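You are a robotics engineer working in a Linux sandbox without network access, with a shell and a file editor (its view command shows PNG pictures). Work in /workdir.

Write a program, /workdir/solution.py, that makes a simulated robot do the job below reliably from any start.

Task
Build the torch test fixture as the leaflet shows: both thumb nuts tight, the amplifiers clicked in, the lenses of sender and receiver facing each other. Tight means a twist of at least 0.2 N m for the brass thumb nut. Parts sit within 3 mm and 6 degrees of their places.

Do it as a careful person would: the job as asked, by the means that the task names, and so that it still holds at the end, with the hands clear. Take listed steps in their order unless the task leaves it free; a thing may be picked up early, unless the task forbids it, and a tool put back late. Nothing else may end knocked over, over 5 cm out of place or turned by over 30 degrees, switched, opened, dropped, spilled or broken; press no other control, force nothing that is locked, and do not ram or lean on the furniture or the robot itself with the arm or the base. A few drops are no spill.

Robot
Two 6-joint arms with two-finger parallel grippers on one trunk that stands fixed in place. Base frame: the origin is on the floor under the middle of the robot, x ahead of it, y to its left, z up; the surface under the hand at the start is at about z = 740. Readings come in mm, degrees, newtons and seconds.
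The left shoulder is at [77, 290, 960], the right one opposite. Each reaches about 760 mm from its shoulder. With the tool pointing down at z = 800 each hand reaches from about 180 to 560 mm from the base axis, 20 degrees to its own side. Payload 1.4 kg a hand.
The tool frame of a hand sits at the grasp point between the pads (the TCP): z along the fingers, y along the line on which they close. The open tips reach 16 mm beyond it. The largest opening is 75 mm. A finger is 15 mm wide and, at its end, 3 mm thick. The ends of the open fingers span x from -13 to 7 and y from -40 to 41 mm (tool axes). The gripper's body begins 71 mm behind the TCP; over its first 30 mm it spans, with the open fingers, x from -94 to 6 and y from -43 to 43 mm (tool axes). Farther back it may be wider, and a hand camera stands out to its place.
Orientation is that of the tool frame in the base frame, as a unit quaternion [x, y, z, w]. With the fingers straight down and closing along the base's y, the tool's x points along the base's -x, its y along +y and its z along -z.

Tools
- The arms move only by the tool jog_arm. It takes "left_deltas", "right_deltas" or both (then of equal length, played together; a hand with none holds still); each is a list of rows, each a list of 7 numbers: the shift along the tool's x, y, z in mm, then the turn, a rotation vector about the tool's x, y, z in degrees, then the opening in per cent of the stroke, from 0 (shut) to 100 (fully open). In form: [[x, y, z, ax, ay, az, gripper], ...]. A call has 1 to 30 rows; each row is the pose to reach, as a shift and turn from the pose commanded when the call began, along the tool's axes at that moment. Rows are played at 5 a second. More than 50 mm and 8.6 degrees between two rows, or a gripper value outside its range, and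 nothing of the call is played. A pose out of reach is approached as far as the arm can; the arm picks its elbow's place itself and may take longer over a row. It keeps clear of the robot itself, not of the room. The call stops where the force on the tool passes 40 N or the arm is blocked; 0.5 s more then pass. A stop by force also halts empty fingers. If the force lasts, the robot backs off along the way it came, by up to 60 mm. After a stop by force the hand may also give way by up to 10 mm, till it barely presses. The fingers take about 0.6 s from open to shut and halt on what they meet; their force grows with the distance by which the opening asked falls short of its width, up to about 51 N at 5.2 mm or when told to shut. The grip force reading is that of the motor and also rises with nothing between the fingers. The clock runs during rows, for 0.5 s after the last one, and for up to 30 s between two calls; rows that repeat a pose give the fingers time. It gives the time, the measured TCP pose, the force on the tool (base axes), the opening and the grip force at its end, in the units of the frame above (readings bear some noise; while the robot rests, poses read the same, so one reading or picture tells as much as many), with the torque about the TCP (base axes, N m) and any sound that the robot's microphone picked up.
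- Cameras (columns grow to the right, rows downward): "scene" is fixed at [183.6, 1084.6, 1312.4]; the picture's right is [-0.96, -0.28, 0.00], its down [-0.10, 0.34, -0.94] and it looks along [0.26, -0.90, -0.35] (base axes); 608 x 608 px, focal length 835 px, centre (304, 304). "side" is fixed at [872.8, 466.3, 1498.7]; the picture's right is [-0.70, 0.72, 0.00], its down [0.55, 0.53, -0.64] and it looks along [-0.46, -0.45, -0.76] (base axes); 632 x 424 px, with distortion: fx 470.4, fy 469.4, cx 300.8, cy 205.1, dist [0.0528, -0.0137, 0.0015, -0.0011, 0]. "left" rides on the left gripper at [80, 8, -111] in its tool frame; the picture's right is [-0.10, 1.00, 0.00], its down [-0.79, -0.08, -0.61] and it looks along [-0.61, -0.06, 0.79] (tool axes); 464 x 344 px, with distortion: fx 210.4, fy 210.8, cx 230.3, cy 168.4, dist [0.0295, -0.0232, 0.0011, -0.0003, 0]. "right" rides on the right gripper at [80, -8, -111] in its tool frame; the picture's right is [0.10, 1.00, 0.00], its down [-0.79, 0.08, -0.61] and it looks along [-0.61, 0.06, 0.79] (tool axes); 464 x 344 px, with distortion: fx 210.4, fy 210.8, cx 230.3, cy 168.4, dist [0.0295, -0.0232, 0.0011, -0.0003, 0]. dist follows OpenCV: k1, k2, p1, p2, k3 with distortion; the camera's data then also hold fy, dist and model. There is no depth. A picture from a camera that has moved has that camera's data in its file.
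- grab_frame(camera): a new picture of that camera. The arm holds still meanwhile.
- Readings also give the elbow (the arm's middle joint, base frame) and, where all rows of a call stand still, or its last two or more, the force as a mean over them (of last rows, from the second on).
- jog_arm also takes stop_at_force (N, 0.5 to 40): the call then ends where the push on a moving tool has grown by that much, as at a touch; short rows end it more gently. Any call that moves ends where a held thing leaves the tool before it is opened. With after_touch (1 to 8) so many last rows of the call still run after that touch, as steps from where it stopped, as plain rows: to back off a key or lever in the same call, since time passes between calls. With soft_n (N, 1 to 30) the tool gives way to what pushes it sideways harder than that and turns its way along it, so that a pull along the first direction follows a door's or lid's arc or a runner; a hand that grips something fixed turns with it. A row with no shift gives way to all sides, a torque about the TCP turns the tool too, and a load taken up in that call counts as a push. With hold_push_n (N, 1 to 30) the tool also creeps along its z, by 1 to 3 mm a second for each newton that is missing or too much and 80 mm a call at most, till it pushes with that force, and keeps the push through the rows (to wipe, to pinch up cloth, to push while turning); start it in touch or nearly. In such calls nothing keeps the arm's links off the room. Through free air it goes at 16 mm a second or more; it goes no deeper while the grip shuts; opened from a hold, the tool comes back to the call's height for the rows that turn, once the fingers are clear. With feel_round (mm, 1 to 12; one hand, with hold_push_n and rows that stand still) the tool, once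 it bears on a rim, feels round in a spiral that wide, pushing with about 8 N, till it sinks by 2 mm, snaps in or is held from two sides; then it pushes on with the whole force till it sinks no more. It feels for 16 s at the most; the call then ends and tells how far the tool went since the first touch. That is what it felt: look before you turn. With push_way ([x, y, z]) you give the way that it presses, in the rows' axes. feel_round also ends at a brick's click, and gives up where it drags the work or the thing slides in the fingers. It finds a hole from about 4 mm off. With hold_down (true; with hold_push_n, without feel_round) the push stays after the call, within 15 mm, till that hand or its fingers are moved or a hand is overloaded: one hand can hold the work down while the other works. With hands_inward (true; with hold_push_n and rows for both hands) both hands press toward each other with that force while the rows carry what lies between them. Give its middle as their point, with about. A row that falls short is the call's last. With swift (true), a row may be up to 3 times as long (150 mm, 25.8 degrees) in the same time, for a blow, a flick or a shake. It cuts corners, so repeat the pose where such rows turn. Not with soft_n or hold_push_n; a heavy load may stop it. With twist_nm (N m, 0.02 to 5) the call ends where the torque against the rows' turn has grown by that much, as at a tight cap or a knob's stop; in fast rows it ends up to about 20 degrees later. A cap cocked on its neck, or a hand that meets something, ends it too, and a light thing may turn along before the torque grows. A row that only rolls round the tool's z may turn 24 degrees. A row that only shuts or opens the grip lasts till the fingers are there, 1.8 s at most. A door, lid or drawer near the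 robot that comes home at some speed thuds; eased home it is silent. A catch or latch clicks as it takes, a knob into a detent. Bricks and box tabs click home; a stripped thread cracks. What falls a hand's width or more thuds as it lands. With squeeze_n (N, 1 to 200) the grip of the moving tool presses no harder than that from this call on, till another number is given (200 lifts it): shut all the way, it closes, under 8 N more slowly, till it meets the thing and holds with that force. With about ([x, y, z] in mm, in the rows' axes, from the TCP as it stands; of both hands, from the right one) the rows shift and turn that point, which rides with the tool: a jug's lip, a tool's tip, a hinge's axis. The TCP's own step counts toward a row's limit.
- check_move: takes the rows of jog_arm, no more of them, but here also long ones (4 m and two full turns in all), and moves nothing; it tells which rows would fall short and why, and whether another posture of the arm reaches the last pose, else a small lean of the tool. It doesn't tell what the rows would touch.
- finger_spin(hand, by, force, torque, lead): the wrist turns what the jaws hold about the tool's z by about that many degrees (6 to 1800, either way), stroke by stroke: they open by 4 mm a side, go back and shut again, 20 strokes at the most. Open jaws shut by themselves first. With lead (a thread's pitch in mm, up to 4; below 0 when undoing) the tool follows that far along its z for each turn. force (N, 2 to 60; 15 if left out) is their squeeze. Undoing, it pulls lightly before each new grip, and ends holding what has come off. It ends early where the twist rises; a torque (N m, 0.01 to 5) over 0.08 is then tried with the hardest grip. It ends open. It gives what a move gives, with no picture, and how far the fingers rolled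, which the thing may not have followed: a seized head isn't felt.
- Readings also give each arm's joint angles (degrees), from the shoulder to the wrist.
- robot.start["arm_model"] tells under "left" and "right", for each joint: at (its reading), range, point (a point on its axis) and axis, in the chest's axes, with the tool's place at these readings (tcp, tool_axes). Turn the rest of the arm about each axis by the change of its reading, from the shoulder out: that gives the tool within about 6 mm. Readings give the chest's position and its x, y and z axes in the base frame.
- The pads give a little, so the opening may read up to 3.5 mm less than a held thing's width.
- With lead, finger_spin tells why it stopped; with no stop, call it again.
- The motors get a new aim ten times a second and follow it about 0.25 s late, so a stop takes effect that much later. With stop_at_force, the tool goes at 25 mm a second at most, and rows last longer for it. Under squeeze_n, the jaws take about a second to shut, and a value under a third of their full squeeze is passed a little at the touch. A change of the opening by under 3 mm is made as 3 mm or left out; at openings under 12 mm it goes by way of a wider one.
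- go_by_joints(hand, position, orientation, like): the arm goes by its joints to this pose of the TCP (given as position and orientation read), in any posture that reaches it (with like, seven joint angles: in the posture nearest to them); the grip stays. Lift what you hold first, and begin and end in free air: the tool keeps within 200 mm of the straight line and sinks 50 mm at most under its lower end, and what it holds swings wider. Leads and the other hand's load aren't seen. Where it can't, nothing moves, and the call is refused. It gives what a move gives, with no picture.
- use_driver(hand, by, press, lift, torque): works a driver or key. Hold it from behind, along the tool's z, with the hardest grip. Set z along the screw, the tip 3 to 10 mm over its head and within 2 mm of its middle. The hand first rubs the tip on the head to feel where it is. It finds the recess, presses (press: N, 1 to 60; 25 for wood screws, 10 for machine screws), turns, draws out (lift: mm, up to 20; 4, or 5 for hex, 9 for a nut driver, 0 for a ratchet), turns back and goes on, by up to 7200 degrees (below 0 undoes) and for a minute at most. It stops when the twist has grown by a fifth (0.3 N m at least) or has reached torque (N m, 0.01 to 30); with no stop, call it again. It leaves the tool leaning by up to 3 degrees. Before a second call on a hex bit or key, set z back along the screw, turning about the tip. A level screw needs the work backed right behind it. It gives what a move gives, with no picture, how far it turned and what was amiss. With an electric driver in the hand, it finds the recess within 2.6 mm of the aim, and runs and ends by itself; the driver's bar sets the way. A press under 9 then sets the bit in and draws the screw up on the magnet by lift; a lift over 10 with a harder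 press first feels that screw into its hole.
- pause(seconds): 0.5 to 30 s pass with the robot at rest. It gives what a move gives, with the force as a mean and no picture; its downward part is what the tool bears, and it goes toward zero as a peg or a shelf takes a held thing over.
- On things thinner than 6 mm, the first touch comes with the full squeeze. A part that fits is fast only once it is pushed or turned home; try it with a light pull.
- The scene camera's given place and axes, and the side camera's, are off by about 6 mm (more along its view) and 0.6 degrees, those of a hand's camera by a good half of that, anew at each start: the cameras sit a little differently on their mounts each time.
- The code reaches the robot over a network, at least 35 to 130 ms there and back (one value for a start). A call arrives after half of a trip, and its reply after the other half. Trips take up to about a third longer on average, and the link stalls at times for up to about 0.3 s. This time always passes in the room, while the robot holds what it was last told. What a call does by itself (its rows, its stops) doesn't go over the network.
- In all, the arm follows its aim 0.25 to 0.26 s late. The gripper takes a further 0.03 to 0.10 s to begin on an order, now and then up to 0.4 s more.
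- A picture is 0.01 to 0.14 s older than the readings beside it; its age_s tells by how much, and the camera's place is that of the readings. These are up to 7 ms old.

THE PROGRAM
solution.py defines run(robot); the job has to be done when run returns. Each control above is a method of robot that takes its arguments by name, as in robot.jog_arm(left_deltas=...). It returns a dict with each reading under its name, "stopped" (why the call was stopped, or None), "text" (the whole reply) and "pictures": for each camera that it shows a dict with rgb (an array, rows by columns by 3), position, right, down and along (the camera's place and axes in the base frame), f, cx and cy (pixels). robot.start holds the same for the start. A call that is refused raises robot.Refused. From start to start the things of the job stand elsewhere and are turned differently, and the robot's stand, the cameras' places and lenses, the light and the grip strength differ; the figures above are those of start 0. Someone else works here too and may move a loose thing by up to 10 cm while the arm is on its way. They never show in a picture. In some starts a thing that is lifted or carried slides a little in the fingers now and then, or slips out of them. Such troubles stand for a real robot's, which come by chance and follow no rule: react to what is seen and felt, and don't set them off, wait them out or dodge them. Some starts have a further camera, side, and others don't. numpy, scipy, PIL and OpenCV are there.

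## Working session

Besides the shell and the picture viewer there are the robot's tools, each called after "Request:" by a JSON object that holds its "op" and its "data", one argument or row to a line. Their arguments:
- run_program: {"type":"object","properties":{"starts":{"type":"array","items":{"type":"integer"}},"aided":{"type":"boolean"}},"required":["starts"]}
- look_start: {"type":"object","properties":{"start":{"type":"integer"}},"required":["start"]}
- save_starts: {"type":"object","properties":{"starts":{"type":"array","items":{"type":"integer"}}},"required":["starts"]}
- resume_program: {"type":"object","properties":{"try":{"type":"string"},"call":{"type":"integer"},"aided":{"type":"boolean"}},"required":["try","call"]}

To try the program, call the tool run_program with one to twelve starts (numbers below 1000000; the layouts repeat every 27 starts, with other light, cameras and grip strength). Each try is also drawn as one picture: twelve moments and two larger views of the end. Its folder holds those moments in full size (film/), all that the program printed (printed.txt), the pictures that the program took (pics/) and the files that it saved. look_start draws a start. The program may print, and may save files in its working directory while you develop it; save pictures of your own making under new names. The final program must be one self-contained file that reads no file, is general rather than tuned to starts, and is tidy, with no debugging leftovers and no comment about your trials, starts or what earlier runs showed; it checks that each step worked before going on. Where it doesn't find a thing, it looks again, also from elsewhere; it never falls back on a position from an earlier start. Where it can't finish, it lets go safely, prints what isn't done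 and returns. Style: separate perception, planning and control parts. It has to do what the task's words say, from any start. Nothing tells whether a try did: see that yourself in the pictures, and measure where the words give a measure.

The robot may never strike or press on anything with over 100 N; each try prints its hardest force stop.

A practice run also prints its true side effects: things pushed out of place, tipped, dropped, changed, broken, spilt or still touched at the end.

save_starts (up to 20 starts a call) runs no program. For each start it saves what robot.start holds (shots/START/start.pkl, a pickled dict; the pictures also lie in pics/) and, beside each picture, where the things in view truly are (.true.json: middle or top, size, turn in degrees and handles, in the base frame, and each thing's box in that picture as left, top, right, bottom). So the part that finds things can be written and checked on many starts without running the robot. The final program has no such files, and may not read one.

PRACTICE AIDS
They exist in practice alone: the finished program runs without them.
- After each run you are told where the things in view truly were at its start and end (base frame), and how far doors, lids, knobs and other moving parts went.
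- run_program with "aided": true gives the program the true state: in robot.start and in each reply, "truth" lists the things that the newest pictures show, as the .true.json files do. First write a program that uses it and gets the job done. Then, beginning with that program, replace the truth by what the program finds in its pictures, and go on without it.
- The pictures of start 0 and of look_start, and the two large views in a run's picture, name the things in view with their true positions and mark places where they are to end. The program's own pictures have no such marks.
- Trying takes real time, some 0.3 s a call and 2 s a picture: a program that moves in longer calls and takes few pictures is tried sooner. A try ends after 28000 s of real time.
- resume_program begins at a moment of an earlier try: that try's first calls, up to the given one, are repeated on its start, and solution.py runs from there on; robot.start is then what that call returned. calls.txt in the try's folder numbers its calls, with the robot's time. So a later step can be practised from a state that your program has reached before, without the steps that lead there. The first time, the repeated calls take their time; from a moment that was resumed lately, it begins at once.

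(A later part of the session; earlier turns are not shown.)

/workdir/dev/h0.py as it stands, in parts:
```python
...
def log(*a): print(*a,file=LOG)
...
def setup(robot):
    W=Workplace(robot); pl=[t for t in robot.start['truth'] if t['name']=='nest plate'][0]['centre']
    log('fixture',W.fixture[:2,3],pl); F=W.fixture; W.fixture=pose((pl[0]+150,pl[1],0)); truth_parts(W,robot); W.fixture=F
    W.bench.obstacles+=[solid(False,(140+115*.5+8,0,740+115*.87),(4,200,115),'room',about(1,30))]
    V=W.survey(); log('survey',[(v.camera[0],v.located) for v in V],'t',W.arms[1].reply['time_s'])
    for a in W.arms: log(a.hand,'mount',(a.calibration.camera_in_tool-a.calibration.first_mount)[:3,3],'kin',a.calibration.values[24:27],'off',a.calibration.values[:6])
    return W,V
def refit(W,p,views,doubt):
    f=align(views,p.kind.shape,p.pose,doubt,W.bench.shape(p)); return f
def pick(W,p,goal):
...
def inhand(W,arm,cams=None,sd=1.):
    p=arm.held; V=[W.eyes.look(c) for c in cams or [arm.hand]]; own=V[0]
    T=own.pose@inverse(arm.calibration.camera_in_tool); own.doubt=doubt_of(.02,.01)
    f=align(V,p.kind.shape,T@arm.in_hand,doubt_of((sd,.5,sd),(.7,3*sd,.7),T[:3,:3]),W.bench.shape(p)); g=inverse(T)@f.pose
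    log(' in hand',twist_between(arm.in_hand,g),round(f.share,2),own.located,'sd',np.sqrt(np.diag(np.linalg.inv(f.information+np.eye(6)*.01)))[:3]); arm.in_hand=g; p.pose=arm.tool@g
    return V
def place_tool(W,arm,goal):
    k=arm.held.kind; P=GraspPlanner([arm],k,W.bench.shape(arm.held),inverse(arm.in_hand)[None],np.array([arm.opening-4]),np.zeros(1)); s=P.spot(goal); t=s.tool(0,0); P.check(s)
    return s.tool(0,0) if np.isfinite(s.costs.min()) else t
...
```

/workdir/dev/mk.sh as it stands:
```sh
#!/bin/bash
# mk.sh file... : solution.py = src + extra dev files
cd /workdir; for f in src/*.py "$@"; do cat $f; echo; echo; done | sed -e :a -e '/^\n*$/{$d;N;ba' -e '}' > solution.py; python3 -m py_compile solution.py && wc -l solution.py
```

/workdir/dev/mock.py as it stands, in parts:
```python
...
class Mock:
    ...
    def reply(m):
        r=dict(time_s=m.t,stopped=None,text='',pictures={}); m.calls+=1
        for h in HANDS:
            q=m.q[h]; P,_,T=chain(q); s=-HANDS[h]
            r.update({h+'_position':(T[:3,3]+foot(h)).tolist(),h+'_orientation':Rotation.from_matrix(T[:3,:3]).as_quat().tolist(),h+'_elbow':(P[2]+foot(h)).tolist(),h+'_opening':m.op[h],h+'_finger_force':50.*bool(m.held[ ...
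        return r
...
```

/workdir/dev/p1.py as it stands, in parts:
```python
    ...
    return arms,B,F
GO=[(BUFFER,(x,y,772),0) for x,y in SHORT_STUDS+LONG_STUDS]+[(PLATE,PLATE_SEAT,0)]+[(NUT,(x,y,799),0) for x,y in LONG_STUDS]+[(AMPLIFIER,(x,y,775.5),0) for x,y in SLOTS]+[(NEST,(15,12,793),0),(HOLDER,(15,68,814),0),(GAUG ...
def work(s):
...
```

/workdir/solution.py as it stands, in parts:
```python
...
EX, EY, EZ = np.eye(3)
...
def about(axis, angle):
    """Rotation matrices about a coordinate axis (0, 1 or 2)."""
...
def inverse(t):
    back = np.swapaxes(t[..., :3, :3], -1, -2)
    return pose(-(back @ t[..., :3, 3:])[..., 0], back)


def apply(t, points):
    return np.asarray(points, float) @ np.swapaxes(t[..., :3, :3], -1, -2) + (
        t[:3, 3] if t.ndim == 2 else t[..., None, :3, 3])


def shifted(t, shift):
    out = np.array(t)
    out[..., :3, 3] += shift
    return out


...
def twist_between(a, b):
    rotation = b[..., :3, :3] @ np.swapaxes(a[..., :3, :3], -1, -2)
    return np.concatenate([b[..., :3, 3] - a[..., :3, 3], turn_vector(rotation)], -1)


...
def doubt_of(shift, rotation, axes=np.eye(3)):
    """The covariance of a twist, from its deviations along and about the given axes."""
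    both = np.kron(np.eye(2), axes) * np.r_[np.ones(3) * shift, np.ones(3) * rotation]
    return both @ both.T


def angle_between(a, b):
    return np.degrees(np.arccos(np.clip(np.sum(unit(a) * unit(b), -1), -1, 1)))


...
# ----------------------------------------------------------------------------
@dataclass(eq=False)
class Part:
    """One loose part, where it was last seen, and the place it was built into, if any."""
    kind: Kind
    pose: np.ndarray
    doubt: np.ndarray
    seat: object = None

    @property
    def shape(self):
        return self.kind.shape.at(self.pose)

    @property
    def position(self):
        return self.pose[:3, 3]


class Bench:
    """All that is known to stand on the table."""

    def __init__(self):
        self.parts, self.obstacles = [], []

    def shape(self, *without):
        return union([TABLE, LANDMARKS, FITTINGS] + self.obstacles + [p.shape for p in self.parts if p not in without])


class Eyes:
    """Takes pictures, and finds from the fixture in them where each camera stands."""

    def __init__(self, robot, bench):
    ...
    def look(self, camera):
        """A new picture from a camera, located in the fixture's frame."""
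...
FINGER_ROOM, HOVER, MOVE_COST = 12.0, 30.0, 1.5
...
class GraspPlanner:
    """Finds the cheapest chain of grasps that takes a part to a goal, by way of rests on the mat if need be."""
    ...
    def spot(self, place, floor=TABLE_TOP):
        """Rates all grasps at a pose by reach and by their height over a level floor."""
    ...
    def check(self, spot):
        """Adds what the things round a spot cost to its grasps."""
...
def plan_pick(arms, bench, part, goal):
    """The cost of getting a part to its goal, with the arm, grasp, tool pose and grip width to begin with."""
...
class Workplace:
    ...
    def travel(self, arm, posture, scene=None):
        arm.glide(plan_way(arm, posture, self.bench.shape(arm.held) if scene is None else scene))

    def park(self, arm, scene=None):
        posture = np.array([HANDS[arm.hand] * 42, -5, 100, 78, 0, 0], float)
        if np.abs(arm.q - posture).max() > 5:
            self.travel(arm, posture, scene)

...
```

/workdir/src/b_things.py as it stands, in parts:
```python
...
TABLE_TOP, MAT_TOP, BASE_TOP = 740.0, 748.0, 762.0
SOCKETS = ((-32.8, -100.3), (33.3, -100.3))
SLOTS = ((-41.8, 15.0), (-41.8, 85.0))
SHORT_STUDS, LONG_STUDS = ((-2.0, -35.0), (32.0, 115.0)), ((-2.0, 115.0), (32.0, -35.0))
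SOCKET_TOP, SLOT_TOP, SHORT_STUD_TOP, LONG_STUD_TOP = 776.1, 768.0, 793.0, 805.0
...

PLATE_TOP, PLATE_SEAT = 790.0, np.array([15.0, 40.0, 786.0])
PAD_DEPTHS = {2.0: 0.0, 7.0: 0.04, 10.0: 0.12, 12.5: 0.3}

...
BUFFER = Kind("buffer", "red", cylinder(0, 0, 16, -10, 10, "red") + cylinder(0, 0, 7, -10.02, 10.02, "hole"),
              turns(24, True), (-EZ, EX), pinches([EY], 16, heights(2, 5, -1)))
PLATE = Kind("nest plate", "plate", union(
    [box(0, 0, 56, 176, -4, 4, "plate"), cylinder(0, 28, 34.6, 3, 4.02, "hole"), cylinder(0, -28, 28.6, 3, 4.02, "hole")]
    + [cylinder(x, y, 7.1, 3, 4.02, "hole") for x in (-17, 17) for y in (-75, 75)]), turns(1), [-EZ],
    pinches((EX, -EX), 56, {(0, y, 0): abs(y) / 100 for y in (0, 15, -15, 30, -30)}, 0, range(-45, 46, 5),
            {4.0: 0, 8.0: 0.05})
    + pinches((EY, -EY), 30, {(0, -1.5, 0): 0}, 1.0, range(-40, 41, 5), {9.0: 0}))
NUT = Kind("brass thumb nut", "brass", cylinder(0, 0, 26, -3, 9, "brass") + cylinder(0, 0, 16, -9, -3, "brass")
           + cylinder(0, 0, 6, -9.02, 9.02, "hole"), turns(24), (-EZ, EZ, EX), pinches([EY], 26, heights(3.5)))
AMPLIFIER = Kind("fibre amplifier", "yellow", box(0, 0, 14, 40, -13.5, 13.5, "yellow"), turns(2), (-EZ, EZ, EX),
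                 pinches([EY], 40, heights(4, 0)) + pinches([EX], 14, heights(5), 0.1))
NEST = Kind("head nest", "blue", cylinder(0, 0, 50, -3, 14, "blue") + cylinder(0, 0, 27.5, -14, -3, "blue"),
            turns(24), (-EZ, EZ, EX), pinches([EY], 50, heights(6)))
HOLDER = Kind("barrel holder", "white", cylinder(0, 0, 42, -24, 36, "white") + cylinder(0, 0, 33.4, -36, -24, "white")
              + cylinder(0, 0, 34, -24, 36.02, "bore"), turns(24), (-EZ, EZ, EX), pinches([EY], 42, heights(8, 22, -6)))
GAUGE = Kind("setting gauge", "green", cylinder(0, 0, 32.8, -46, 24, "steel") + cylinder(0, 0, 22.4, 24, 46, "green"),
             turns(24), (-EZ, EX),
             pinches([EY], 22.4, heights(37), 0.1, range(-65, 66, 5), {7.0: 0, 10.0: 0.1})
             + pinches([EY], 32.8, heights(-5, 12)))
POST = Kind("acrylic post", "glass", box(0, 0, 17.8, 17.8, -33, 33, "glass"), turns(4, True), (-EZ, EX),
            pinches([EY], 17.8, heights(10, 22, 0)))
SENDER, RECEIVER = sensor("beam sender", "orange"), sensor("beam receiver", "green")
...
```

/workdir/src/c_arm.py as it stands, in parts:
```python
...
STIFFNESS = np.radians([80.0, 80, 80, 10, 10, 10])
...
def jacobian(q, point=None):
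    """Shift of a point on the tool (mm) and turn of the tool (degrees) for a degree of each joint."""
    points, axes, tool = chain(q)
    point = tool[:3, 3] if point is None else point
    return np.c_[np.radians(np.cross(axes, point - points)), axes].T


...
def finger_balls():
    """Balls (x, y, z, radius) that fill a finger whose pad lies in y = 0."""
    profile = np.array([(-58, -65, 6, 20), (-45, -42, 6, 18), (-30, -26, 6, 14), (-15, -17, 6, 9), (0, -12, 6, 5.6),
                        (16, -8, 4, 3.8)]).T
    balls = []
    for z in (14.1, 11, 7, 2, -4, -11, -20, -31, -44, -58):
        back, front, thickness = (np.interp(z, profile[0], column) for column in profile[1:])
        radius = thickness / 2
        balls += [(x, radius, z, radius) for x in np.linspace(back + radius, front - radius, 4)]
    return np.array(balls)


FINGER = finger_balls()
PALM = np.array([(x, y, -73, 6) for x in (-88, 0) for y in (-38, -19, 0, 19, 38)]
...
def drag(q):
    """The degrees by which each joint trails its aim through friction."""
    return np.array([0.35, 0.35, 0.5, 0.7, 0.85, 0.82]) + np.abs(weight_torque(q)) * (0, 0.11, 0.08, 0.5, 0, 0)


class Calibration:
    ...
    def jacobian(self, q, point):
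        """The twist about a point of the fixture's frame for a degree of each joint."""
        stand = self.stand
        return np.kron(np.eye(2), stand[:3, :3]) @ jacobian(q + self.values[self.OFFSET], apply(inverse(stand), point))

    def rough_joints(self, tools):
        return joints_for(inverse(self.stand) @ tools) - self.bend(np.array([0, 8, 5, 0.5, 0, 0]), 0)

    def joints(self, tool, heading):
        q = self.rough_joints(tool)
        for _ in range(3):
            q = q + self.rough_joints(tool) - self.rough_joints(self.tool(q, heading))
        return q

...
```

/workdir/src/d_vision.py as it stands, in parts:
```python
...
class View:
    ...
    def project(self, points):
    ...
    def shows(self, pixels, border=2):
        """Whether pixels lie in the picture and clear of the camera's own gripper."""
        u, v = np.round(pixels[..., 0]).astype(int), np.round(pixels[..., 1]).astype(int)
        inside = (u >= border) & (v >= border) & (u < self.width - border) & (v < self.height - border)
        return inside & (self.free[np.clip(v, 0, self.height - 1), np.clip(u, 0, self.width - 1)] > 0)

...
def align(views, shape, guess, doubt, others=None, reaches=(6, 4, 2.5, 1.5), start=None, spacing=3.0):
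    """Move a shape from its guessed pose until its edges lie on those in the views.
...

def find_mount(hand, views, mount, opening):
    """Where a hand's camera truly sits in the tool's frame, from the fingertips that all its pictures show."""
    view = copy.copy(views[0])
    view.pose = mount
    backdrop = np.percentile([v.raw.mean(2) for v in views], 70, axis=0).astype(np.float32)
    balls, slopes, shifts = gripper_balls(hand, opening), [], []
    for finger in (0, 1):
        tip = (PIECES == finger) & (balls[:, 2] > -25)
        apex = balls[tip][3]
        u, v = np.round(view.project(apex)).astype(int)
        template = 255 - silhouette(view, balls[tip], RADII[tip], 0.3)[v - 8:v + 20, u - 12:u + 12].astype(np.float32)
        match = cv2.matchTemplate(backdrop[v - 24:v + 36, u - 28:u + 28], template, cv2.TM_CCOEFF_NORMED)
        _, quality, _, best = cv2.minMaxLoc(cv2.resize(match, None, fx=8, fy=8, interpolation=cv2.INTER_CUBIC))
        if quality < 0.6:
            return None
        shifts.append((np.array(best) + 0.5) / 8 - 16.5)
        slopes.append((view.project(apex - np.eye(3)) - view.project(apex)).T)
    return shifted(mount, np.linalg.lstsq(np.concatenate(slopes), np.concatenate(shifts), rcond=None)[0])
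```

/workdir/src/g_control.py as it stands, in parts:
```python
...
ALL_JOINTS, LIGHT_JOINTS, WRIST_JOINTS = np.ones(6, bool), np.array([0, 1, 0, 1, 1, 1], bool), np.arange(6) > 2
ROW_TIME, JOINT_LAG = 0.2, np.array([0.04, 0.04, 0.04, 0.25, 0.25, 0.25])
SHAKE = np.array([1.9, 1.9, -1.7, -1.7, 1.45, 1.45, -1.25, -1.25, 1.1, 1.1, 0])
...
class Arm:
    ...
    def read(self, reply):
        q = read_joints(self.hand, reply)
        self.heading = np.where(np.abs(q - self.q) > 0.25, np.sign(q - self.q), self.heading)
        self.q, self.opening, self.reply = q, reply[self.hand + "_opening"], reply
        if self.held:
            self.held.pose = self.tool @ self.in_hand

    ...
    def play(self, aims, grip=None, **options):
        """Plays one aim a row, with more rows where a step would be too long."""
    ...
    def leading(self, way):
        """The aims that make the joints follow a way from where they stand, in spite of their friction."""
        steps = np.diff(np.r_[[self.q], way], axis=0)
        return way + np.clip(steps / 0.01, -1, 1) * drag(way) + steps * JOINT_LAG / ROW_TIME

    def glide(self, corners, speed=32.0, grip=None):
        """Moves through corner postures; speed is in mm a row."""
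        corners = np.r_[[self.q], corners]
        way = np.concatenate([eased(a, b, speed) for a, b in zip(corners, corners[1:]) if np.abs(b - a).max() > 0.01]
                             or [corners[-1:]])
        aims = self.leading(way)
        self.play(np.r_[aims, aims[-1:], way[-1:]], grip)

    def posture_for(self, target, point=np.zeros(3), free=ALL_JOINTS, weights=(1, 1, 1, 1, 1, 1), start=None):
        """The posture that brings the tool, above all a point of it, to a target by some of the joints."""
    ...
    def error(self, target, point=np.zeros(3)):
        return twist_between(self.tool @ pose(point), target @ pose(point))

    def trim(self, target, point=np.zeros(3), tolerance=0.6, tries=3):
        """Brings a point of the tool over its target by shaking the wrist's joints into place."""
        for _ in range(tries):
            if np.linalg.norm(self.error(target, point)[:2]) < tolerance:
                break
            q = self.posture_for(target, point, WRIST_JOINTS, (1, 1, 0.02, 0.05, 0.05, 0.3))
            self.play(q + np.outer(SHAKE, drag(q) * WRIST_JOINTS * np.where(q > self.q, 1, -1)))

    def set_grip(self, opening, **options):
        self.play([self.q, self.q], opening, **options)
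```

Request:
{"op": "run_program", "data": {
  "starts": [5,10],
  "aided": true
}}

```text
start 5: the program ran to its end; ended at 714 s after 276 calls; force stops 0; side effects: fx buffer0 is still touched; picture: runs/015_start5/film.png
truly, at the start (base frame, mm): buffer middle [313.0, 143.0, 758.0], turned -109.0 degrees; buffer middle [214.0, 239.0, 758.0], turned -99.0 degrees; buffer middle [348.0, 222.0, 758.0], turned -124.0 degrees; buffer middle [310.0, 183.0, 758.0], turned -102.0 degrees; nest plate middle [260.0, 10.0, 764.0], turned -90.0 degrees; barrel holder middle [412.0, 246.0, 784.0], turned -69.0 degrees; head nest middle [224.0, 155.0, 762.0], turned 146.0 degrees; setting gauge middle [227.0, -240.0, 794.0], turned -35.0 degrees; acrylic post middle [485.0, -185.0, 781.0], turned 57.0 degrees; beam sender middle [219.0, -119.0, 761.0], turned 110.0 degrees; acrylic post middle [374.0, -189.0, 781.0], turned 66.0 degrees; beam receiver middle [395.0, -274.0, 761.0], turned -10.0 degrees; brass thumb nut middle [499.0, -18.0, 750.0], turned -7.0 degrees; brass thumb nut middle [532.0, 288.0, 749.0], turned -134.0 degrees; fibre amplifier middle [319.0, -115.0, 755.0], turned 124.0 degrees; fibre amplifier middle [322.0, 41.0, 755.0], turned -88.0 degrees
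truly, at the end (base frame, mm): buffer middle [407.0, -23.0, 803.0], turned -112.0 degrees; buffer middle [214.0, 239.0, 758.0], turned -99.0 degrees; buffer middle [348.0, 222.0, 758.0], turned -124.0 degrees; buffer middle [310.0, 183.0, 758.0], turned -102.0 degrees; nest plate middle [260.0, 10.0, 764.0], turned -90.0 degrees; barrel holder middle [412.0, 246.0, 784.0], turned -69.0 degrees; head nest middle [224.0, 155.0, 762.0], turned 146.0 degrees; setting gauge middle [227.0, -240.0, 794.0], turned -35.0 degrees; acrylic post middle [485.0, -185.0, 781.0], turned 57.0 degrees; beam sender middle [219.0, -119.0, 761.0], turned 110.0 degrees; acrylic post middle [374.0, -189.0, 781.0], turned 66.0 degrees; beam receiver middle [394.0, -274.0, 761.0], turned -10.0 degrees; brass thumb nut middle [499.0, -18.0, 750.0], turned -7.0 degrees; brass thumb nut middle [532.0, 288.0, 749.0], turned -134.0 degrees; fibre amplifier middle [319.0, -115.0, 755.0], turned 124.0 degrees; fibre amplifier middle [322.0, 41.0, 755.0], turned -88.0 degrees

start 10: the program ran to its end; ended at 671 s after 266 calls; force stops 0; side effects: fx buffer3 is still touched; picture: runs/015_start10/film.png
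truly, at the start (base frame, mm): buffer middle [499.0, 245.0, 758.0], turned -125.0 degrees; buffer middle [342.0, 80.0, 747.0], turned -99.0 degrees; buffer middle [610.0, 128.0, 758.0], turned 11.0 degrees; buffer middle [390.0, 176.0, 758.0], turned 57.0 degrees; nest plate middle [410.0, -40.0, 764.0], turned -90.0 degrees; barrel holder middle [443.0, 234.0, 784.0], turned -115.0 degrees; head nest middle [431.0, 111.0, 762.0], turned 154.0 degrees; setting gauge middle [547.0, -325.0, 794.0], turned -10.0 degrees; acrylic post middle [428.0, -317.0, 781.0], turned 81.0 degrees; beam sender middle [568.0, -217.0, 761.0], turned 17.0 degrees; acrylic post middle [365.0, -283.0, 781.0], turned 117.0 degrees; beam receiver middle [384.0, -234.0, 761.0], turned -167.0 degrees; brass thumb nut middle [653.0, 246.0, 749.0], turned 111.0 degrees; brass thumb nut middle [552.0, 130.0, 757.0], turned 53.0 degrees; fibre amplifier middle [375.0, -343.0, 752.0], turned -144.0 degrees; fibre amplifier middle [464.0, -222.0, 755.0], turned 65.0 degrees
truly, at the end (base frame, mm): buffer middle [499.0, 245.0, 758.0], turned -125.0 degrees; buffer middle [342.0, 80.0, 747.0], turned -99.0 degrees; buffer middle [610.0, 128.0, 758.0], turned 11.0 degrees; buffer middle [565.0, -71.0, 806.0], turned 34.0 degrees; nest plate middle [410.0, -40.0, 764.0], turned -90.0 degrees; barrel holder middle [443.0, 234.0, 784.0], turned -115.0 degrees; head nest middle [431.0, 111.0, 762.0], turned 154.0 degrees; setting gauge middle [547.0, -325.0, 794.0], turned -10.0 degrees; acrylic post middle [428.0, -317.0, 781.0], turned 81.0 degrees; beam sender middle [568.0, -216.0, 761.0], turned 17.0 degrees; acrylic post middle [365.0, -283.0, 781.0], turned 117.0 degrees; beam receiver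 middle [384.0, -234.0, 761.0], turned -167.0 degrees; brass thumb nut middle [653.0, 246.0, 749.0], turned 111.0 degrees; brass thumb nut middle [552.0, 130.0, 757.0], turned 53.0 degrees; fibre amplifier middle [375.0, -345.0, 752.0], turned -145.0 degrees; fibre amplifier middle [464.0, -222.0, 755.0], turned 65.0 degrees
```

```bash
cd /workdir; for d in runs/015*; do echo $d; cut -c1-330 $d/log.txt | sed 's/np.True_/1/g; s/np.False_/0/g; s/np.float64//g'; done
```

```text
runs/015_start10
fixture [557.78 -44.1 ] [410.0, -40.0, 764.0]
survey [('l', 1), ('l', 1), ('l', 1), ('l', 1), ('l', 1), ('l', 1), ('r', 1), ('r', 1), ('r', 1), ('r', 1), ('r', 1), ('r', 1)] t 62.3
left mount [ 0.88 -1.93 -0.2 ] kin [ 3.14 -1.34 -1.14] off [ 0.48 -0.67  0.29 -1.32  2.63  0.44]
right mount [ 2.47  2.16 -1.96] kin [ 4.96  1.94 -2.69] off [ 0.57  0.   -0.39 -1.15  1.72 -0.74]
touch right 0 [(0.8011640671651321), (1.03323642372402)] True [-3.3, -0.2, 1.9]
touch right 35 [(1.9380099064434262), (2.6597521089286147)] True [-3.6, -1.4, 6.9]
touch left 0 [(0.7905976208295442), (1.5310491016107335)] True [-13.3, 3.4, 0.6]
touch left 35 [(1.7160180763892185), (2.2723191135060006)] True [-2.5, 1.1, 4.2]
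plan buffer [-170.  216.  758.] 2.09 right 1 tilt 24.99999999999999
 hover fit [-0.76  0.65  0.04 -0.01  0.01  0.  ] 0.48 True
 at grasp [-1.16 -1.75 -0.85  0.37  0.97  0.22]
 at grasp [-0.14 -0.52 -0.27  0.93  0.67  0.24]
 closed 14.8 16 53.9 [ 0.19  0.4   0.73  0.09 -0.    0.02]
 in hand [-0.57 -0.09 -0.6   0.03  0.9  -0.01] 0.41 True sd [1.62 2.64 2.38]
place tilt 25.579564285746205
 in hand [ 0.02 -0.1  -0.   -0.    0.72  0.  ] 0.38 True sd [0.81 0.55 0.6 ]
 in hand [ 0.   -0.07 -0.01 -0.01  0.03  0.01] 0.34 True sd [4.59 2.65 3.83]
0 off [ 0.1  -0.11] pred [ 0.14 -0.21] down [ 0.01 -0.58 -0.86] mode 0 -> [ -0.21  -1.94 -13.71]
1 off [0.51 0.08] pred [0.82 0.12] down [ 0.64 -0.59 -1.2 ] mode 1 -> [ -0.63  -1.14 -14.01]
2 off [-0.43  0.29] pred [ 0.94 -1.1 ] down [ 0.29 -1.19 -6.1 ]
3 off [1.04 0.76] pred [ 0.98 -0.13] down [ 0.47 -1.29 -2.72]
4 off [-0.56 -1.01] pred [ 0.89 -1.42] down [ 0.19 -1.71 -5.25]
5 off [-0.5   0.03] pred [ 0.64 -0.34] down [ 0.21 -0.89 -4.4 ]
 in hand [ 0.01 -0.08 -0.   -0.01  0.03  0.01] 0.32 True sd [4.41 2.7  3.93]
6 off [-1.86 -0.18] pred [ 0.98 -0.1 ] down [ 0.17 -0.94 -4.21]
7 off [-1.   -0.59] pred [ 0.67 -0.47] down [-0.18 -1.13 -3.43]
8 off [-0.44 -0.25] pred [ 0.55 -0.51] down [-0.03 -1.24 -3.27]
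9 off [0.33 0.83] pred [0.55 0.03] down [-0.02 -0.48 -2.5 ]
10 off [-0.1   1.09] pred [ 0.83 -0.62] down [ 0.17 -1.03 -2.14]
11 off [-0.53  0.28] pred [-0.44 -0.49] down [-0.57 -0.68 -1.62] mode 2 -> [ -0.06   2.14 -32.85] time_s: 283.0 the right tool went since the first touch: [0.1, 0.3, -0.1]
 in hand [ 0.01 -0.03 -0.   -0.02  0.03  0.01] 0.32 True sd [4.51 2.71 3.8 ]
12 off [0.72 0.08] pred [ 1.09 -0.36] down [ 0.4  -0.81 -1.86] mode 0 -> [  0.13  -1.92 -11.74]
13 off [-0.59 -0.74] pred [-0.78 -0.95] down [-0.57 -1.11 -1.03] mode 1 -> [ -0.15  -1.24 -11.56]
14 off [-0.37  0.18] pred [-0.56 -0.16] down [-0.42 -0.87 -0.85] mode 2 -> [  0.66   0.86 -32.58] time_s: 343.4 the right tool went since the first touch: [0.2, 0.3, -0.1]
15 off [-0.81 -0.17] pred [-0.38 -0.34] down [-0.19 -0.51 -1.05] mode 0 -> [  0.26  -1.28 -12.17]
16 off [-0.13  0.43] pred [-0.13  0.62] down [-0.49  0.32 -1.22] mode 1 -> [ -0.11  -0.23 -11.56]
17 off [0.17 0.28] pred [-0.05  0.34] down [-0.47 -0.06 -1.85] STOP stopped in row 3 (right hand): it sank and bears again, or is held from two sides; the commanded pose is now the measured one mode 2 -> [  1.31   0.38 -30.82] time_s: 396.5 the right tool went since the first touch: [0.1, 0.1, -11.6] stopped in row 3 (right hand
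 in hand [ 0.02 -0.01 -0.   -0.03  0.04  0.01] 0.3 True sd [4.81 2.84 3.56]
18 off [-0.52 -0.1 ] pred [ 1.21 -0.24] down [ 0.41 -0.44 -2.84]
19 off [0.63 1.19] pred [0.92 0.41] down [ 0.58 -0.41 -1.56] mode 1 -> [  0.43  -0.5  -12.65]
20 off [-1.01  1.21] pred [-0.51  0.37] down [-0.53 -0.34 -1.02] STOP stopped in row 3 (right hand): it sank and bears again, or is held from two sides; the commanded pose is now the measured one mode 2 -> [  1.49   0.27 -16.11] time_s: 443.0 the right tool went since the first touch: [-0.8, -1.1, -16.1] stopped in row 3 (right 
21 off [1.08 0.63] pred [ 0.59 -0.5 ] down [ 0.61 -1.2  -2.18]
22 off [ 0.21 -0.25] pred [ 0.34 -0.17] down [ 0.1  -0.59 -1.76] mode 1 -> [  0.39  -0.23 -11.36]
23 off [1.17 1.57] pred [1.41 0.52] down [ 0.75 -0.01 -2.32]
 in hand [ 0.03  0.02  0.01 -0.03  0.03  0.01] 0.29 True sd [4.88 3.01 3.51]
24 off [1.44 1.05] pred [1.69 0.65] down [ 0.69  0.77 -2.41]
25 off [ 0.29 -0.97] pred [ 0.83 -0.2 ] down [ 0.29 -0.51 -2.13]
26 off [-0.    0.53] pred [0.44 0.31] down [-0.11  0.53 -1.3 ] STOP stopped in row 3 (right hand): it sank and bears again, or is held from two sides; the commanded pose is now the measured one mode 2 -> [  1.71   1.46 -23.26] time_s: 530.3 the right tool went since the first touch: [0.4, 0.6, -9.8] stopped in row 3 (right hand)
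27 off [-1.03  0.32] pred [-1.39  0.01] down [-1.37 -0.25 -0.45] mode 0 -> [-1.85 -0.49 -1.67]
28 off [0.34 0.56] pred [1.49 0.41] down [ 1.36 -0.08 -2.95]
29 off [-0.95 -0.53] pred [1.   0.04] down [ 0.54 -0.04 -1.87] STOP stopped in row 3 (right hand): it sank and bears again, or is held from two sides; the commanded pose is now the measured one mode 2 -> [  2.23   1.19 -26.8 ] time_s: 577.2 the right tool went since the first touch: [0.4, 0.2, -10.5] stopped in row 3 (right hand
 in hand [ 0.02  0.18  0.   -0.06  0.03  0.03] 0.24 True sd [6.38 3.97 4.24]
30 off [-0.35 -0.94] pred [-0.6  -0.68] down [-0.7  -0.53 -0.26] mode 0 -> [ 1.31 -1.27 -9.72]
31 off [ 1.39 -0.4 ] pred [ 2.8 -0.6] down [ 1.8  -0.48 -3.55]
32 off [ 0.26 -0.21] pred [ 2.27 -0.38] down [ 1.74 -1.07 -2.59]
33 off [1.27 1.06] pred [1.87 1.05] down [ 1.4   0.64 -2.04]
34 off [ 0.51 -1.76] pred [ 1.21 -1.15] down [ 1.13 -1.56 -1.59] mode 1 -> [  1.14  -0.46 -10.35]
35 off [0.04 0.55] pred [0.12 0.66] down [ 0.18 -0.28 -1.1 ] mode 2 -> [8.   4.4  0.25] time_s: 668.8 the right tool went since the first touch: [0.7, 0.8, 0.1]
runs/015_start5
fixture [408.29   0.82] [260.0, 10.0, 764.0]
survey [('l', 1), ('l', 1), ('l', 1), ('l', 1), ('l', 1), ('l', 1), ('r', 1), ('r', 1), ('r', 1), ('r', 1), ('r', 1), ('r', 1)] t 65.3
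left mount [-2.99 -2.16  0.74] kin [-0.81 -1.13 -0.44] off [-0.17  0.26 -0.74 -0.86 -1.57 -0.67]
right mount [-0.71 -0.69  4.77] kin [-0.64 -0.92  0.62] off [ 0.17  0.23  0.07 -0.54 -0.45  1.33]
touch right 0 [(1.1944085160690747), (1.6299502721867611)] True [-4.0, -3.2, 3.8]
touch right 35 [(2.757160045197338), (3.195252063325711)] True [-5.5, -2.7, 11.7]
touch left 0 [(1.4763064648433328), (1.84482002991615)] True [-3.9, 1.4, 4.4]
touch left 35 [(2.543590215969516), (3.311565893897182)] True [-8.8, 1.7, 16.6]
plan buffer [-97. 133. 758.] 1.78 left 1 tilt 4.999999999999992
 hover fit [ 0.09 -0.18 -0.01 -0.01  0.01 -0.  ] 0.69 True
 at grasp [ 0.5   0.21  2.42 -0.38 -0.01 -0.27]
 at grasp [ 2.35 -2.02  1.91 -0.84 -0.51  0.17]
 closed 14.4 16 57.3 [-0.12  0.12 -0.13  0.08  0.01  0.  ]
 in hand [-0.2   0.06 -0.13 -0.08 -0.92  0.  ] 0.39 True sd [2.41 3.03 4.99]
place tilt 3.0574127651240204
 in hand [ 0.27 -0.02  0.16 -0.01 -1.6  -0.  ] 0.55 True sd [0.43 0.56 0.82]
 in hand [ 0.01  0.09  0.02 -0.01 -0.06  0.  ] 0.49 True sd [2.89 3.26 6.03]
0 off [ 0.1  -0.11] pred [ 0.22 -0.58] down [ 0.62  0.12 -1.09] mode 0 -> [  0.48   0.53 -13.12]
1 off [0.51 0.08] pred [-1.32  1.14] down [-0.18  0.18 -0.58] mode 1 -> [  0.5    0.15 -15.53]
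2 off [-0.43  0.29] pred [ 2.01 -1.15] down [ 0.65  0.3  -6.29]
3 off [1.04 0.76] pred [1.12 0.3 ] down [ 1.11  0.53 -5.03]
4 off [-0.56 -1.01] pred [ 2.04 -1.3 ] down [ 1.29 -0.03 -4.05]
5 off [-0.5   0.03] pred [-0.95 -0.18] down [-0.88  0.03 -0.49] mode 2 -> [  2.07   0.07 -32.61] time_s: 235.2 the left tool went since the first touch: [-0.1, 0.1, 0.0]
 in hand [ 0.02 -0.07  0.02 -0.04 -0.07  0.  ] 0.49 True sd [2.93 3.43 5.85]
6 off [-1.86 -0.18] pred [-2.   -0.12] down [-2.21 -0.33  0.35] mode 0 -> [-2.52  0.25 -0.48]
7 off [-1.   -0.59] pred [-2.08  0.17] down [-1.58  0.31  0.62] mode 1 -> [-2.36  0.22 -0.41]
8 off [-0.44 -0.25] pred [-2.3   0.51] down [-2.11  0.33  0.53] STOP stopped in row 3 (left hand): it sank and bears again, or is held from two sides; the commanded pose is now the measured one mode 2 -> [  0.78  -1.74 -31.11] time_s: 288.9 the left tool went since the first touch: [2.5, -1.1, -31.8] stopped in row 3 (left hand)
9 off [0.33 0.83] pred [-0.2   0.12] down [-0.38  0.38 -0.9 ] mode 0 -> [  0.35  -0.39 -14.31]
10 off [-0.1   1.09] pred [0.03 0.72] down [ 0.92  0.29 -3.72]
11 off [-0.53  0.28] pred [ 0.86 -1.1 ] down [ 1.16  0.3  -4.71]
 in hand [ 0.01  0.15  0.02  0.04 -0.08 -0.  ] 0.45 True sd [3.21 3.69 6.15]
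12 off [0.72 0.08] pred [-0.11  1.53] down [-0.44  1.07 -0.94] mode 0 -> [  0.32   0.02 -12.86]
13 off [-0.59 -0.74] pred [ 0.03 -0.65] down [ 0.12 -0.52 -1.75] mode 1 -> [  0.78   0.1  -16.1 ]
14 off [-0.37  0.18] pred [-0.73  0.42] down [-0.84  0.67 -0.66] mode 2 -> [  2.36   0.18 -32.58] time_s: 395.3 the left tool went since the first touch: [-0.1, 0.2, -0.1]
15 off [-0.81 -0.17] pred [ 2.12 -1.53] down [ 0.81 -0.42 -4.8 ]
16 off [-0.13  0.43] pred [-2.    1.89] down [-1.12  1.81  0.81] mode 1 -> [-1.95  2.63 -0.84]
17 off [0.17 0.28] pred [ 1.54 -0.11] down [ 1.59  0.26 -1.84] STOP stopped in row 3 (left hand): it sank and bears again, or is held from two sides; the commanded pose is now the measured one mode 2 -> [  2.07  -1.12 -31.24] time_s: 448.3 the left tool went since the first touch: [0.3, -0.2, -14.7] stopped in row 3 (left hand):
 in hand [ 0.07 -0.12  0.04  0.05  0.04 -0.  ] 0.44 True sd [3.5  3.9  5.77]
18 off [-0.52 -0.1 ] pred [-0.65 -0.81] down [-0.32 -0.4  -0.76] mode 0 -> [  0.57  -1.59 -11.95]
19 off [0.63 1.19] pred [ 1.98 -1.14] down [ 1.59 -0.11 -2.84]
20 off [-1.01  1.21] pred [ 1.15 -1.32] down [ 1.05 -0.67 -3.07]
21 off [1.08 0.63] pred [ 1.84 -1.1 ] down [ 1.21 -0.49 -2.83]
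22 off [ 0.21 -0.25] pred [ 1.54 -0.82] down [ 1.29 -0.03 -2.36]
23 off [1.17 1.57] pred [2.02 0.74] down [ 1.82  0.43 -1.42] STOP stopped in row 3 (left hand): it sank and bears again, or is held from two sides; the commanded pose is now the measured one mode 2 -> [  2.11  -1.61 -23.45] time_s: 530.2 the left tool went since the first touch: [0.3, -0.2, -7.4] stopped in row 3 (left hand): it
 in hand [ 0.02 -0.16  0.    0.01  0.08  0.  ] 0.43 True sd [3.45 3.79 5.64]
24 off [1.44 1.05] pred [ 3.36 -0.68] down [ 2.09 -0.23 -3.42]
25 off [ 0.29 -0.97] pred [ 1.74 -1.93] down [ 1.41 -0.65 -3.25]
26 off [-0.    0.53] pred [ 1.61 -1.7 ] down [ 1.65 -0.56 -2.67]
27 off [-1.03  0.32] pred [ 0.28 -0.91] down [ 0.16 -0.26 -1.93] mode 0 -> [  1.62  -0.34 -12.46]
28 off [0.34 0.56] pred [1.74 0.01] down [ 1.69  0.83 -2.21]
29 off [-0.95 -0.53] pred [-0.82 -0.75] down [-0.76 -0.22 -1.06] STOP stopped in row 3 (left hand): it sank and bears again, or is held from two sides; the commanded pose is now the measured one mode 2 -> [  3.46  -0.8  -31.79] time_s: 618.9 the left tool went since the first touch: [0.5, -0.3, -17.0] stopped in row 3 (left hand
 in hand [ 0.08 -0.05  0.04 -0.02  0.12  0.  ] 0.36 True sd [3.53 3.84 5.11]
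30 off [-0.35 -0.94] pred [-0.52 -0.53] down [-0.21 -0.17  0.11] mode 0 -> [-1.08 -0.45 -0.8 ]
31 off [ 1.39 -0.4 ] pred [ 1.27 -0.3 ] down [ 1.39 -0.18 -1.01] mode 1 -> [  2.    -0.62 -12.23]
32 off [ 0.26 -0.21] pred [ 1.94 -0.68] down [ 1.43 -0.82 -2.84]
33 off [1.27 1.06] pred [ 2.17 -1.27] down [ 1.63 -0.79 -2.31]
34 off [ 0.51 -1.76] pred [ 0.52 -1.72] down [ 0.41 -1.41 -1.15] mode 1 -> [  0.66  -1.96 -10.71]
35 off [0.04 0.55] pred [-0.22 -0.59] down [ 0.11 -0.11 -0.73] STOP stopped in row 3 (left hand): it sank and bears again, or is held from two sides; the commanded pose is now the measured one mode 2 -> [  2.92  -1.6  -30.51] time_s: 710.1 the left tool went since the first touch: [0.4, -0.2, -15.8] stopped in row 3 (left hand):
```

```bash
cd /workdir
python3 - <<'EOF'
s=open('src/c_arm.py').read()
a=s.index("    profile = np.array"); b=s.index("FINGER = finger_balls()")
s=s[:a]+'''    levels, backs, thicknesses = np.array(
        [(-58, -65, 20), (-45, -42, 18), (-30, -26, 14), (-15, -17, 9), (0, -12, 5), (16, -8, 3)]).T
    balls = []
    for z in (14.7, 11, 7, 2, -4, -11, -20, -31, -44, -58):
        radius = np.interp(z, levels, thicknesses) / 2
        balls += [(x, radius, z, radius) for x in np.linspace(np.interp(z, levels, backs) + radius, 6.3 - radius, 4)]
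    return np.array(balls)


'''+s[b:]
open('src/c_arm.py','w').write(s)
s=open('src/d_vision.py').read()
s=s.replace("    return shifted(mount, np.linalg.lstsq(np.concatenate(slopes), np.concatenate(shifts), rcond=None)[0])","    return shifted(mount, np.linalg.lstsq(np.concatenate(slopes), np.concatenate(shifts), rcond=None)[0] - TIP_BLUR)")
s=s.replace("def find_mount(","TIP_BLUR = np.array([0.3, 0.0, 2.4])  # the thin, rounded tips look this much shorter than they are\n\n\ndef find_mount(")
open('src/d_vision.py','w').write(s)
s=open('src/g_control.py').read()
s+='''
    def bearing(self, q, force, point):
        """What to add to the aim at a posture for a point of the tool to press down with a force."""
        slopes = self.calibration.jacobian(q, apply(self.calibration.tool(q, 0), point))
        return -force * np.degrees(slopes[2]) / 1000 / STIFFNESS

    def line(self, shift, point, step, free=LIGHT_JOINTS):
        """Postures that carry a point of the tool along a straight line."""
        start, way = self.tool, [self.q]
        for share in np.linspace(0, 1, int(np.linalg.norm(shift) / step) + 2)[1:]:
            way.append(self.posture_for(shifted(start, share * shift), point, free, (1, 1, 1, .15, .15, .3), way[-1]))
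        return np.array(way[1:])

    def work_down(self, way, force, point, sway):
        """Follows a way while pressing down and circling the wrist, which eases a part into its fit."""
        rows = np.arange(len(way))
        circle = np.c_[np.zeros((len(way), 3)), np.cos(rows * np.pi / 2), np.sin(rows * np.pi / 2),
                       0.7 * np.cos(rows * np.pi / 3)] * np.reshape(sway, (-1, 1))
        base = way + np.outer(np.minimum((rows + 1) / 2, 1) * force, self.bearing(way[-1], 1, point)) + drag(way) * SHOULDER
        self.play(np.r_[base + circle, base[-1:]])

    def relax(self):
        self.play([self.q])
'''
s=s.replace("ROW_TIME, JOINT_LAG","SHOULDER = np.arange(6) == 1\nROW_TIME, JOINT_LAG")
open('src/g_control.py','w').write(s)
s=open('src/b_things.py').read()
s+='''

@dataclass(eq=False)
class Seat:
    """A place of the leaflet: travel is the way from first touch to home, host the seat of the part it rests in."""
    name: str
    kind: Kind
    centre: tuple
    travel: float
    host: object = None
    yaw: float = 0.0

    @property
    def pose(self):
        return pose(self.centre, about(2, self.yaw))


def leaflet_steps():
    buffers = [Seat("buffer", BUFFER, (x, y, 772), top - BASE_TOP) for top, studs in
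               ((SHORT_STUD_TOP, SHORT_STUDS), (LONG_STUD_TOP, LONG_STUDS)) for x, y in studs]
    plate = Seat("nest plate", PLATE, (15, 40, 786), 23)
    holder = Seat("barrel holder", HOLDER, (15, 68, 814), 12, plate)
    posts = [Seat("post", POST, (x, y, 795), 14) for x, y in SOCKETS]
    return (buffers + [plate] + [Seat("thumb nut", NUT, (x, y, 799), 15) for x, y in LONG_STUDS]
            + [Seat("amplifier", AMPLIFIER, (x, y, 775.5), 6) for x, y in SLOTS]
            + [Seat("head nest", NEST, (15, 12, 793), 11, plate), holder,
               Seat("setting gauge", GAUGE, (15, 68, 836), 60, holder)] + posts
            + [Seat("sender", SENDER, (*SOCKETS[0], 828), 13, posts[0]),
               Seat("receiver", RECEIVER, (*SOCKETS[1], 828), 13, posts[1], 180)])
'''
s=s.replace("PLATE_TOP, PLATE_SEAT = 790.0, np.array([15.0, 40.0, 786.0])\n","")
open('src/b_things.py','w').write(s)
s=open('dev/p1.py').read().replace("PLATE_SEAT","(15,40,786)"); open('dev/p1.py','w').write(s)
EOF
cat > dev/e6.py <<'EOF'
def sounds(arm):
    return {k:v for k,v in arm.reply.items() if not k.startswith(('left_','right_','chest','left j','right j')) and k not in('text','pictures','time_s','stopped')}
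def lift(arm,h,free=LIGHT_JOINTS): arm.glide([arm.line(h*EZ,np.zeros(3),99,free)[-1]],10)
def insert(W,arm,seat,goal):
    p=arm.held; tool=place_tool(W,arm,goal); home=tool@arm.in_hand; top=shifted(tool,seat.travel*EZ); log(' place tilt',angle_between(tool[:3,2],-EZ))
    qf=arm.posture_for(top,start=arm.calibration.rough_joints(top)); W.travel(arm,arm.posture_for(shifted(top,9*EZ),free=LIGHT_JOINTS,weights=(1,1,1,.1,.1,.1),start=qf))
    inhand(W,arm,[arm.hand,'scene'],1.5)
    mouth=apply(inverse(home),home[:3,3]+p.kind.bottom*EZ); point=apply(arm.in_hand,mouth); M0=apply(home,mouth)
    def state(): return apply(arm.tool,point)-M0-seat.travel*EZ
    top=shifted(home@inverse(arm.in_hand),seat.travel*EZ)
    if np.abs(arm.error(top,point)[3:]).max()>2: arm.glide([arm.posture_for(shifted(top,7*EZ),point)],8)
    for i,off in enumerate([(0,0)]+[1.8*np.array([np.cos(a),np.sin(a)]) for a in np.radians([0,180,60,240,120,300])]+[3.3*np.array([np.cos(a),np.sin(a)]) for a in np.radians(range(0,360,45))]):
        t=shifted(top,(*off,0)); slope=arm.calibration.jacobian(arm.q,apply(arm.tool,point))[:3,1]; slope/=slope[2]
        arm.glide([arm.posture_for(shifted(t,4*slope),point,LIGHT_JOINTS,(1,1,1,.15,.15,.5))],5)
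        arm.trim(shifted(t,state()[2]*slope),point,.6,2); s0=state()
        arm.glide([arm.posture_for(shifted(t,-2*EZ),point,SHOULDER,(0,0,1,0,0,0))],2); s1=state()
        arm.work_down(np.tile(arm.q,(12,1)),2.5,point,np.linspace(1.5,3.5,12)); s2=state()
        log(f'  try {i} pred {(s0-slope*s0[2])[:2]} down {s1} worked {s2} rot {arm.error(top,point)[3:]}',sounds(arm))
        if s2[2]<-(2.5 if seat.travel>8 else 1.8) or (seat.kind is NUT): break
        arm.glide([arm.posture_for(shifted(arm.tool,4*EZ),point,SHOULDER,(0,0,1,0,0,0))],5)
    for k in range(4 if seat.kind is not NUT else 1):
        s=state(); left=seat.travel+s[2]
        way=arm.line(-max(left,.5)*EZ,point,2.5) if seat.kind is not NUT else arm.q[None]; way=np.r_[way,np.tile(way[-1],(5,1))]
        arm.work_down(way,3+k,point,1.8); log('  lower',state(),'left',round(seat.travel+state()[2],2),sounds(arm))
        if s[2]-state()[2]<.5: break
    if seat.kind is AMPLIFIER:
        for F in (6,10,15,20,26,32):
            arm.work_down(np.tile(arm.q,(6,1)),F,point,1.); log('  push',F,state(),sounds(arm),arm.reply[arm.hand+'_contact_force'])
    arm.relax(); return home
def release(W,arm,home=None):
    p=arm.held; arm.set_grip(min(arm.opening+FINGER_ROOM+1.5,75)); arm.held=None
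    if home is not None: p.pose=home
    lift(arm,HOVER); V=[W.eyes.look(c) for c in (arm.hand,'scene')]
    f=refit(W,p,V,doubt_of(2,2)); log(' released',twist_between(p.pose,f.pose),round(f.share,2),'truth',TRUTH(W,p,f.pose)); p.pose=f.pose
def TRUTH(W,p,X):
    T=[t for t in W.robot.last_truth if t['name']==p.kind.name]
    if not T: return None
    t=min(T,key=lambda t:np.linalg.norm(np.array(t['centre'])-W.F-X[:3,3])); return np.array(t['centre'])-W.F,t['yaw'],t['tilt']
def spin(W,arm,p,seat):
    arm.set_grip(40); arm.held=None; c=np.array(seat.centre,float)
    for stroke in range(26):
        if stroke==0 or stroke%6==0:
            lift(arm,HOVER); V=[W.eyes.look(x) for x in (arm.hand,'scene')]; p.pose=pose(p.position); f=refit(W,p,V,doubt_of((1,1,3),2)); p.pose=pose((*c[:2],f.pose[2,3])); log(' nut at',f.pose[:3,3]-c,round(f.share,2),TRUTH(W,p,f.pose))
            P=GraspPlanner([arm],NUT,W.bench.shape(p),NUT.grasps,NUT.widths-2,NUT.penalties); s=P.spot(p.pose); P.check(s); C=s.costs[0]; best=(0,)
            for g in range(C.shape[1]):
                for a in range(24):
                    n=0
                    while n<14 and np.isfinite(C[(a-n)%24,g]): n+=1
                    if n>1:
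                        sc=n-np.mean(C[(a-np.arange(n))%24,g])*2
                        if sc>best[0]: best=(sc,g,a,n)
            _,g,a,n=best; yaws=np.linspace(a*15,(a-n+1)*15,(n-1)*3+1); log('  range',(n-1)*15,'tilt',angle_between(NUT.grasps[g][:3,2],-EZ))
            def way(): 
                T=p.pose@pose(rotation=about(2,yaws))@NUT.grasps[g]; return T,np.array([arm.calibration.joints(t,0) for t in T])
            T,Q=way(); W.travel(arm,arm.posture_for(shifted(T[0],20*EZ),free=LIGHT_JOINTS,weights=(1,1,1,.1,.1,.1),start=Q[0])); arm.glide([arm.posture_for(T[0],free=LIGHT_JOINTS)],8)
        T,Q=way(); e0=arm.error(T[0]); arm.set_grip(0,squeeze_n=20); t0=arm.tool; st=''
        try:
            A=arm.leading(Q[1:])+np.array([arm.bearing(q,1.5,np.zeros(3)) for q in Q[1:]]); arm.play(np.r_[A,A[-1:]],twist_nm=.4)
        except Stopped as e: st=str(e)
        tw=twist_between(t0,arm.tool); e1=arm.error(T[-1]); mom=arm.reply[arm.hand+'_moment']; op=arm.opening
        W.eyes.look('scene'); log(f'  stroke {stroke} e0 {e0[:3]} turned {tw[3:]} e1 {e1} op {op} mom {mom}',TRUTH(W,p,p.pose),st,sounds(arm))
        if st: arm.aim=arm.q.copy()
        arm.set_grip(38); tr=TRUTH(W,p,p.pose)
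        if tr: p.pose=pose((*c[:2],tr[0][2]))
        T,Q=way(); k=np.argmin(np.abs(Q-arm.q).max(1)); B=Q[:k+1][::-1]; A=arm.leading(B); arm.play(np.r_[A,A[-1:],B[-1:]])
        if st and stroke>0 and tr and tr[0][2]<c[2]+1.5: break
    arm.set_grip(38,squeeze_n=200); lift(arm,HOVER)
class Spy:
    def __init__(s,r): s.r=r; s.last_truth=r.start['truth']; s.start=r.start; s.Refused=r.Refused
    def __getattr__(s,n):
        def f(**k):
            r=getattr(s.r,n)(**k)
            if r.get('truth'): s.last_truth=r['truth']
            return r
        return f
def run(robot):
    import traceback
    try: run1(Spy(robot))
    except Exception: log(traceback.format_exc()[-700:])
def run1(robot):
    W,V=setup(robot); W.robot=robot; pl=[t for t in robot.start['truth'] if t['name']=='nest plate'][0]['centre']; W.F=np.array([pl[0]+150,pl[1],0]); done={}
    for p in W.bench.parts:
        if p.t['tilt']>5:
            near=sorted([v for v in V if v.shows(v.project(p.position))],key=lambda v:np.linalg.norm(v.eye-p.position))[:5]
            H=[pose(p.position,about(2,p.t['yaw']-90*(p.kind is AMPLIFIER)+a)@about(1,sg*p.t['tilt'])) for a in (0,90) for sg in (1,-1)]
            f=max([align(near,p.kind.shape,h,doubt_of(1.5,6),W.bench.shape(p)) for h in H],key=lambda f:f.share); p.pose=f.pose; log('tilted',p.kind.name,p.t['tilt'],round(f.share,2))
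    for seat in leaflet_steps():
        goal=seat.pose
        if seat.host in done: goal=shifted(goal,(apply(done[seat.host].pose,apply(inverse(done[seat.host].home),np.array(seat.centre)))-seat.centre)*(1,1,0))
        for attempt in range(4):
          try:
            C=[(plan_pick(W.arms,W.bench,p,goal)[0],i) for i,p in enumerate(W.bench.parts) if p.kind is seat.kind and not p.seat]
            if not C or not np.isfinite(min(C)[0]): log('NO PLAN',seat.name); break
            p=W.bench.parts[min(C)[1]]; arm,moves=pick(W,p,goal)
            if len(moves)>1:
                tool=place_tool(W,arm,moves[0][2].pose); qf=arm.posture_for(tool,start=arm.calibration.rough_joints(tool))
                W.travel(arm,arm.posture_for(shifted(tool,15*EZ),free=LIGHT_JOINTS,weights=(1,1,1,.1,.1,.1),start=qf)); arm.glide([arm.posture_for(shifted(tool,-2*EZ),free=LIGHT_JOINTS,weights=(1,1,1,.2,.2,.2))],5); log(' staged',arm.error(tool)); release(W,arm,tool@arm.in_hand); continue
            home=insert(W,arm,seat,goal)
            if seat.kind is NUT: spin(W,arm,p,seat)
            else: release(W,arm,home)
            p.seat=seat; p.home=home; done[seat]=p; log('== done',seat.name,'t',arm.reply['time_s']); break
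          except Stopped as e:
            log('STOPPED',e); arm=[a for a in W.arms if a.aim is None][0]; arm.aim=arm.q.copy(); arm.set_grip(70); arm.held=None; lift(arm,40); break
    for a in W.arms: W.park(a)
EOF
export OMP_NUM_THREADS=1; dev/mk.sh dev/h0.py dev/e6.py; timeout 570 python3 dev/mock.py 3; grep -n -A12 Traceback /tmp/mock/log.txt; grep -c . /tmp/mock/log.txt; grep "==\|NO PLAN\|range" /tmp/mock/log.txt | tr '\n' ';'
```

```text
1468 solution.py
mock time 424 calls 208 wall 58
95:Traceback (most recent call last):
96-  File "/workdir/solution.py", line 1442, in run
97-    try: run1(Spy(robot))
98-         ~~~~^^^^^^^^^^^^
99-  File "/workdir/solution.py", line 1463, in run1
100-    if seat.kind is NUT: spin(W,arm,p,seat)
101-                         ~~~~^^^^^^^^^^^^^^
102-  File "/workdir/solution.py", line 1416, in spin
103-    _,g,a,n=best; yaws=np.linspace(a*15,(a-n+1)*15,(n-1)*3+1); log('  range',(n-1)*15,'tilt',angle_between(NUT.grasps[g][:3,2],-EZ))
104-    ^^^^^^^
105-ValueError: not enough values to unpack (expected 4, got 1)
106-
105
== done buffer t 107.39999999999999;== done buffer t 144.79999999999998;== done buffer t 176.8;== done buffer t 218.20000000000002;== done nest plate t 256.6;  range 195 tilt 9.999999999999975;    _,g,a,n=best; yaws=np.linspace(a*15,(a-n+1)*15,(n-1)*3+1); log('  range',(n-1)*15,'tilt',angle_between(NUT.grasps[g][:3,2],-EZ));
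```

```bash
cd /workdir && sed -i 's/p.pose=pose((\*c\[:2\],f.pose\[2,3\]))/p.pose=pose((*c[:2],max(c[2],f.pose[2,3])))/; s/if tr: p.pose=pose((\*c\[:2\],tr\[0\]\[2\]))/if tr: p.pose=pose((*c[:2],max(c[2],tr[0][2])))/' dev/e6.py; export OMP_NUM_THREADS=1; dev/mk.sh dev/h0.py dev/e6.py; timeout 570 python3 dev/mock.py 3; grep -n -A12 Traceback /tmp/mock/log.txt; grep "==\|NO PLAN" /tmp/mock/log.txt | cut -c1-26| tr '\n' ';'
```

```text
1468 solution.py
mock time 1626 calls 770 wall 134
== done buffer t 107.39999;== done buffer t 144.79999;== done buffer t 176.8;== done buffer t 218.20000;== done nest plate t 256.6;== done thumb nut t 869.39;== done thumb nut t 1241.5;== done amplifier t 1295.7;== done head nest t 1404.9;== done barrel holder t 14;== done setting gauge t 14;== done post t 1518.599999;== done post t 1549.599999;== done sender t 1580.9999;== done receiver t 1619.79;
```

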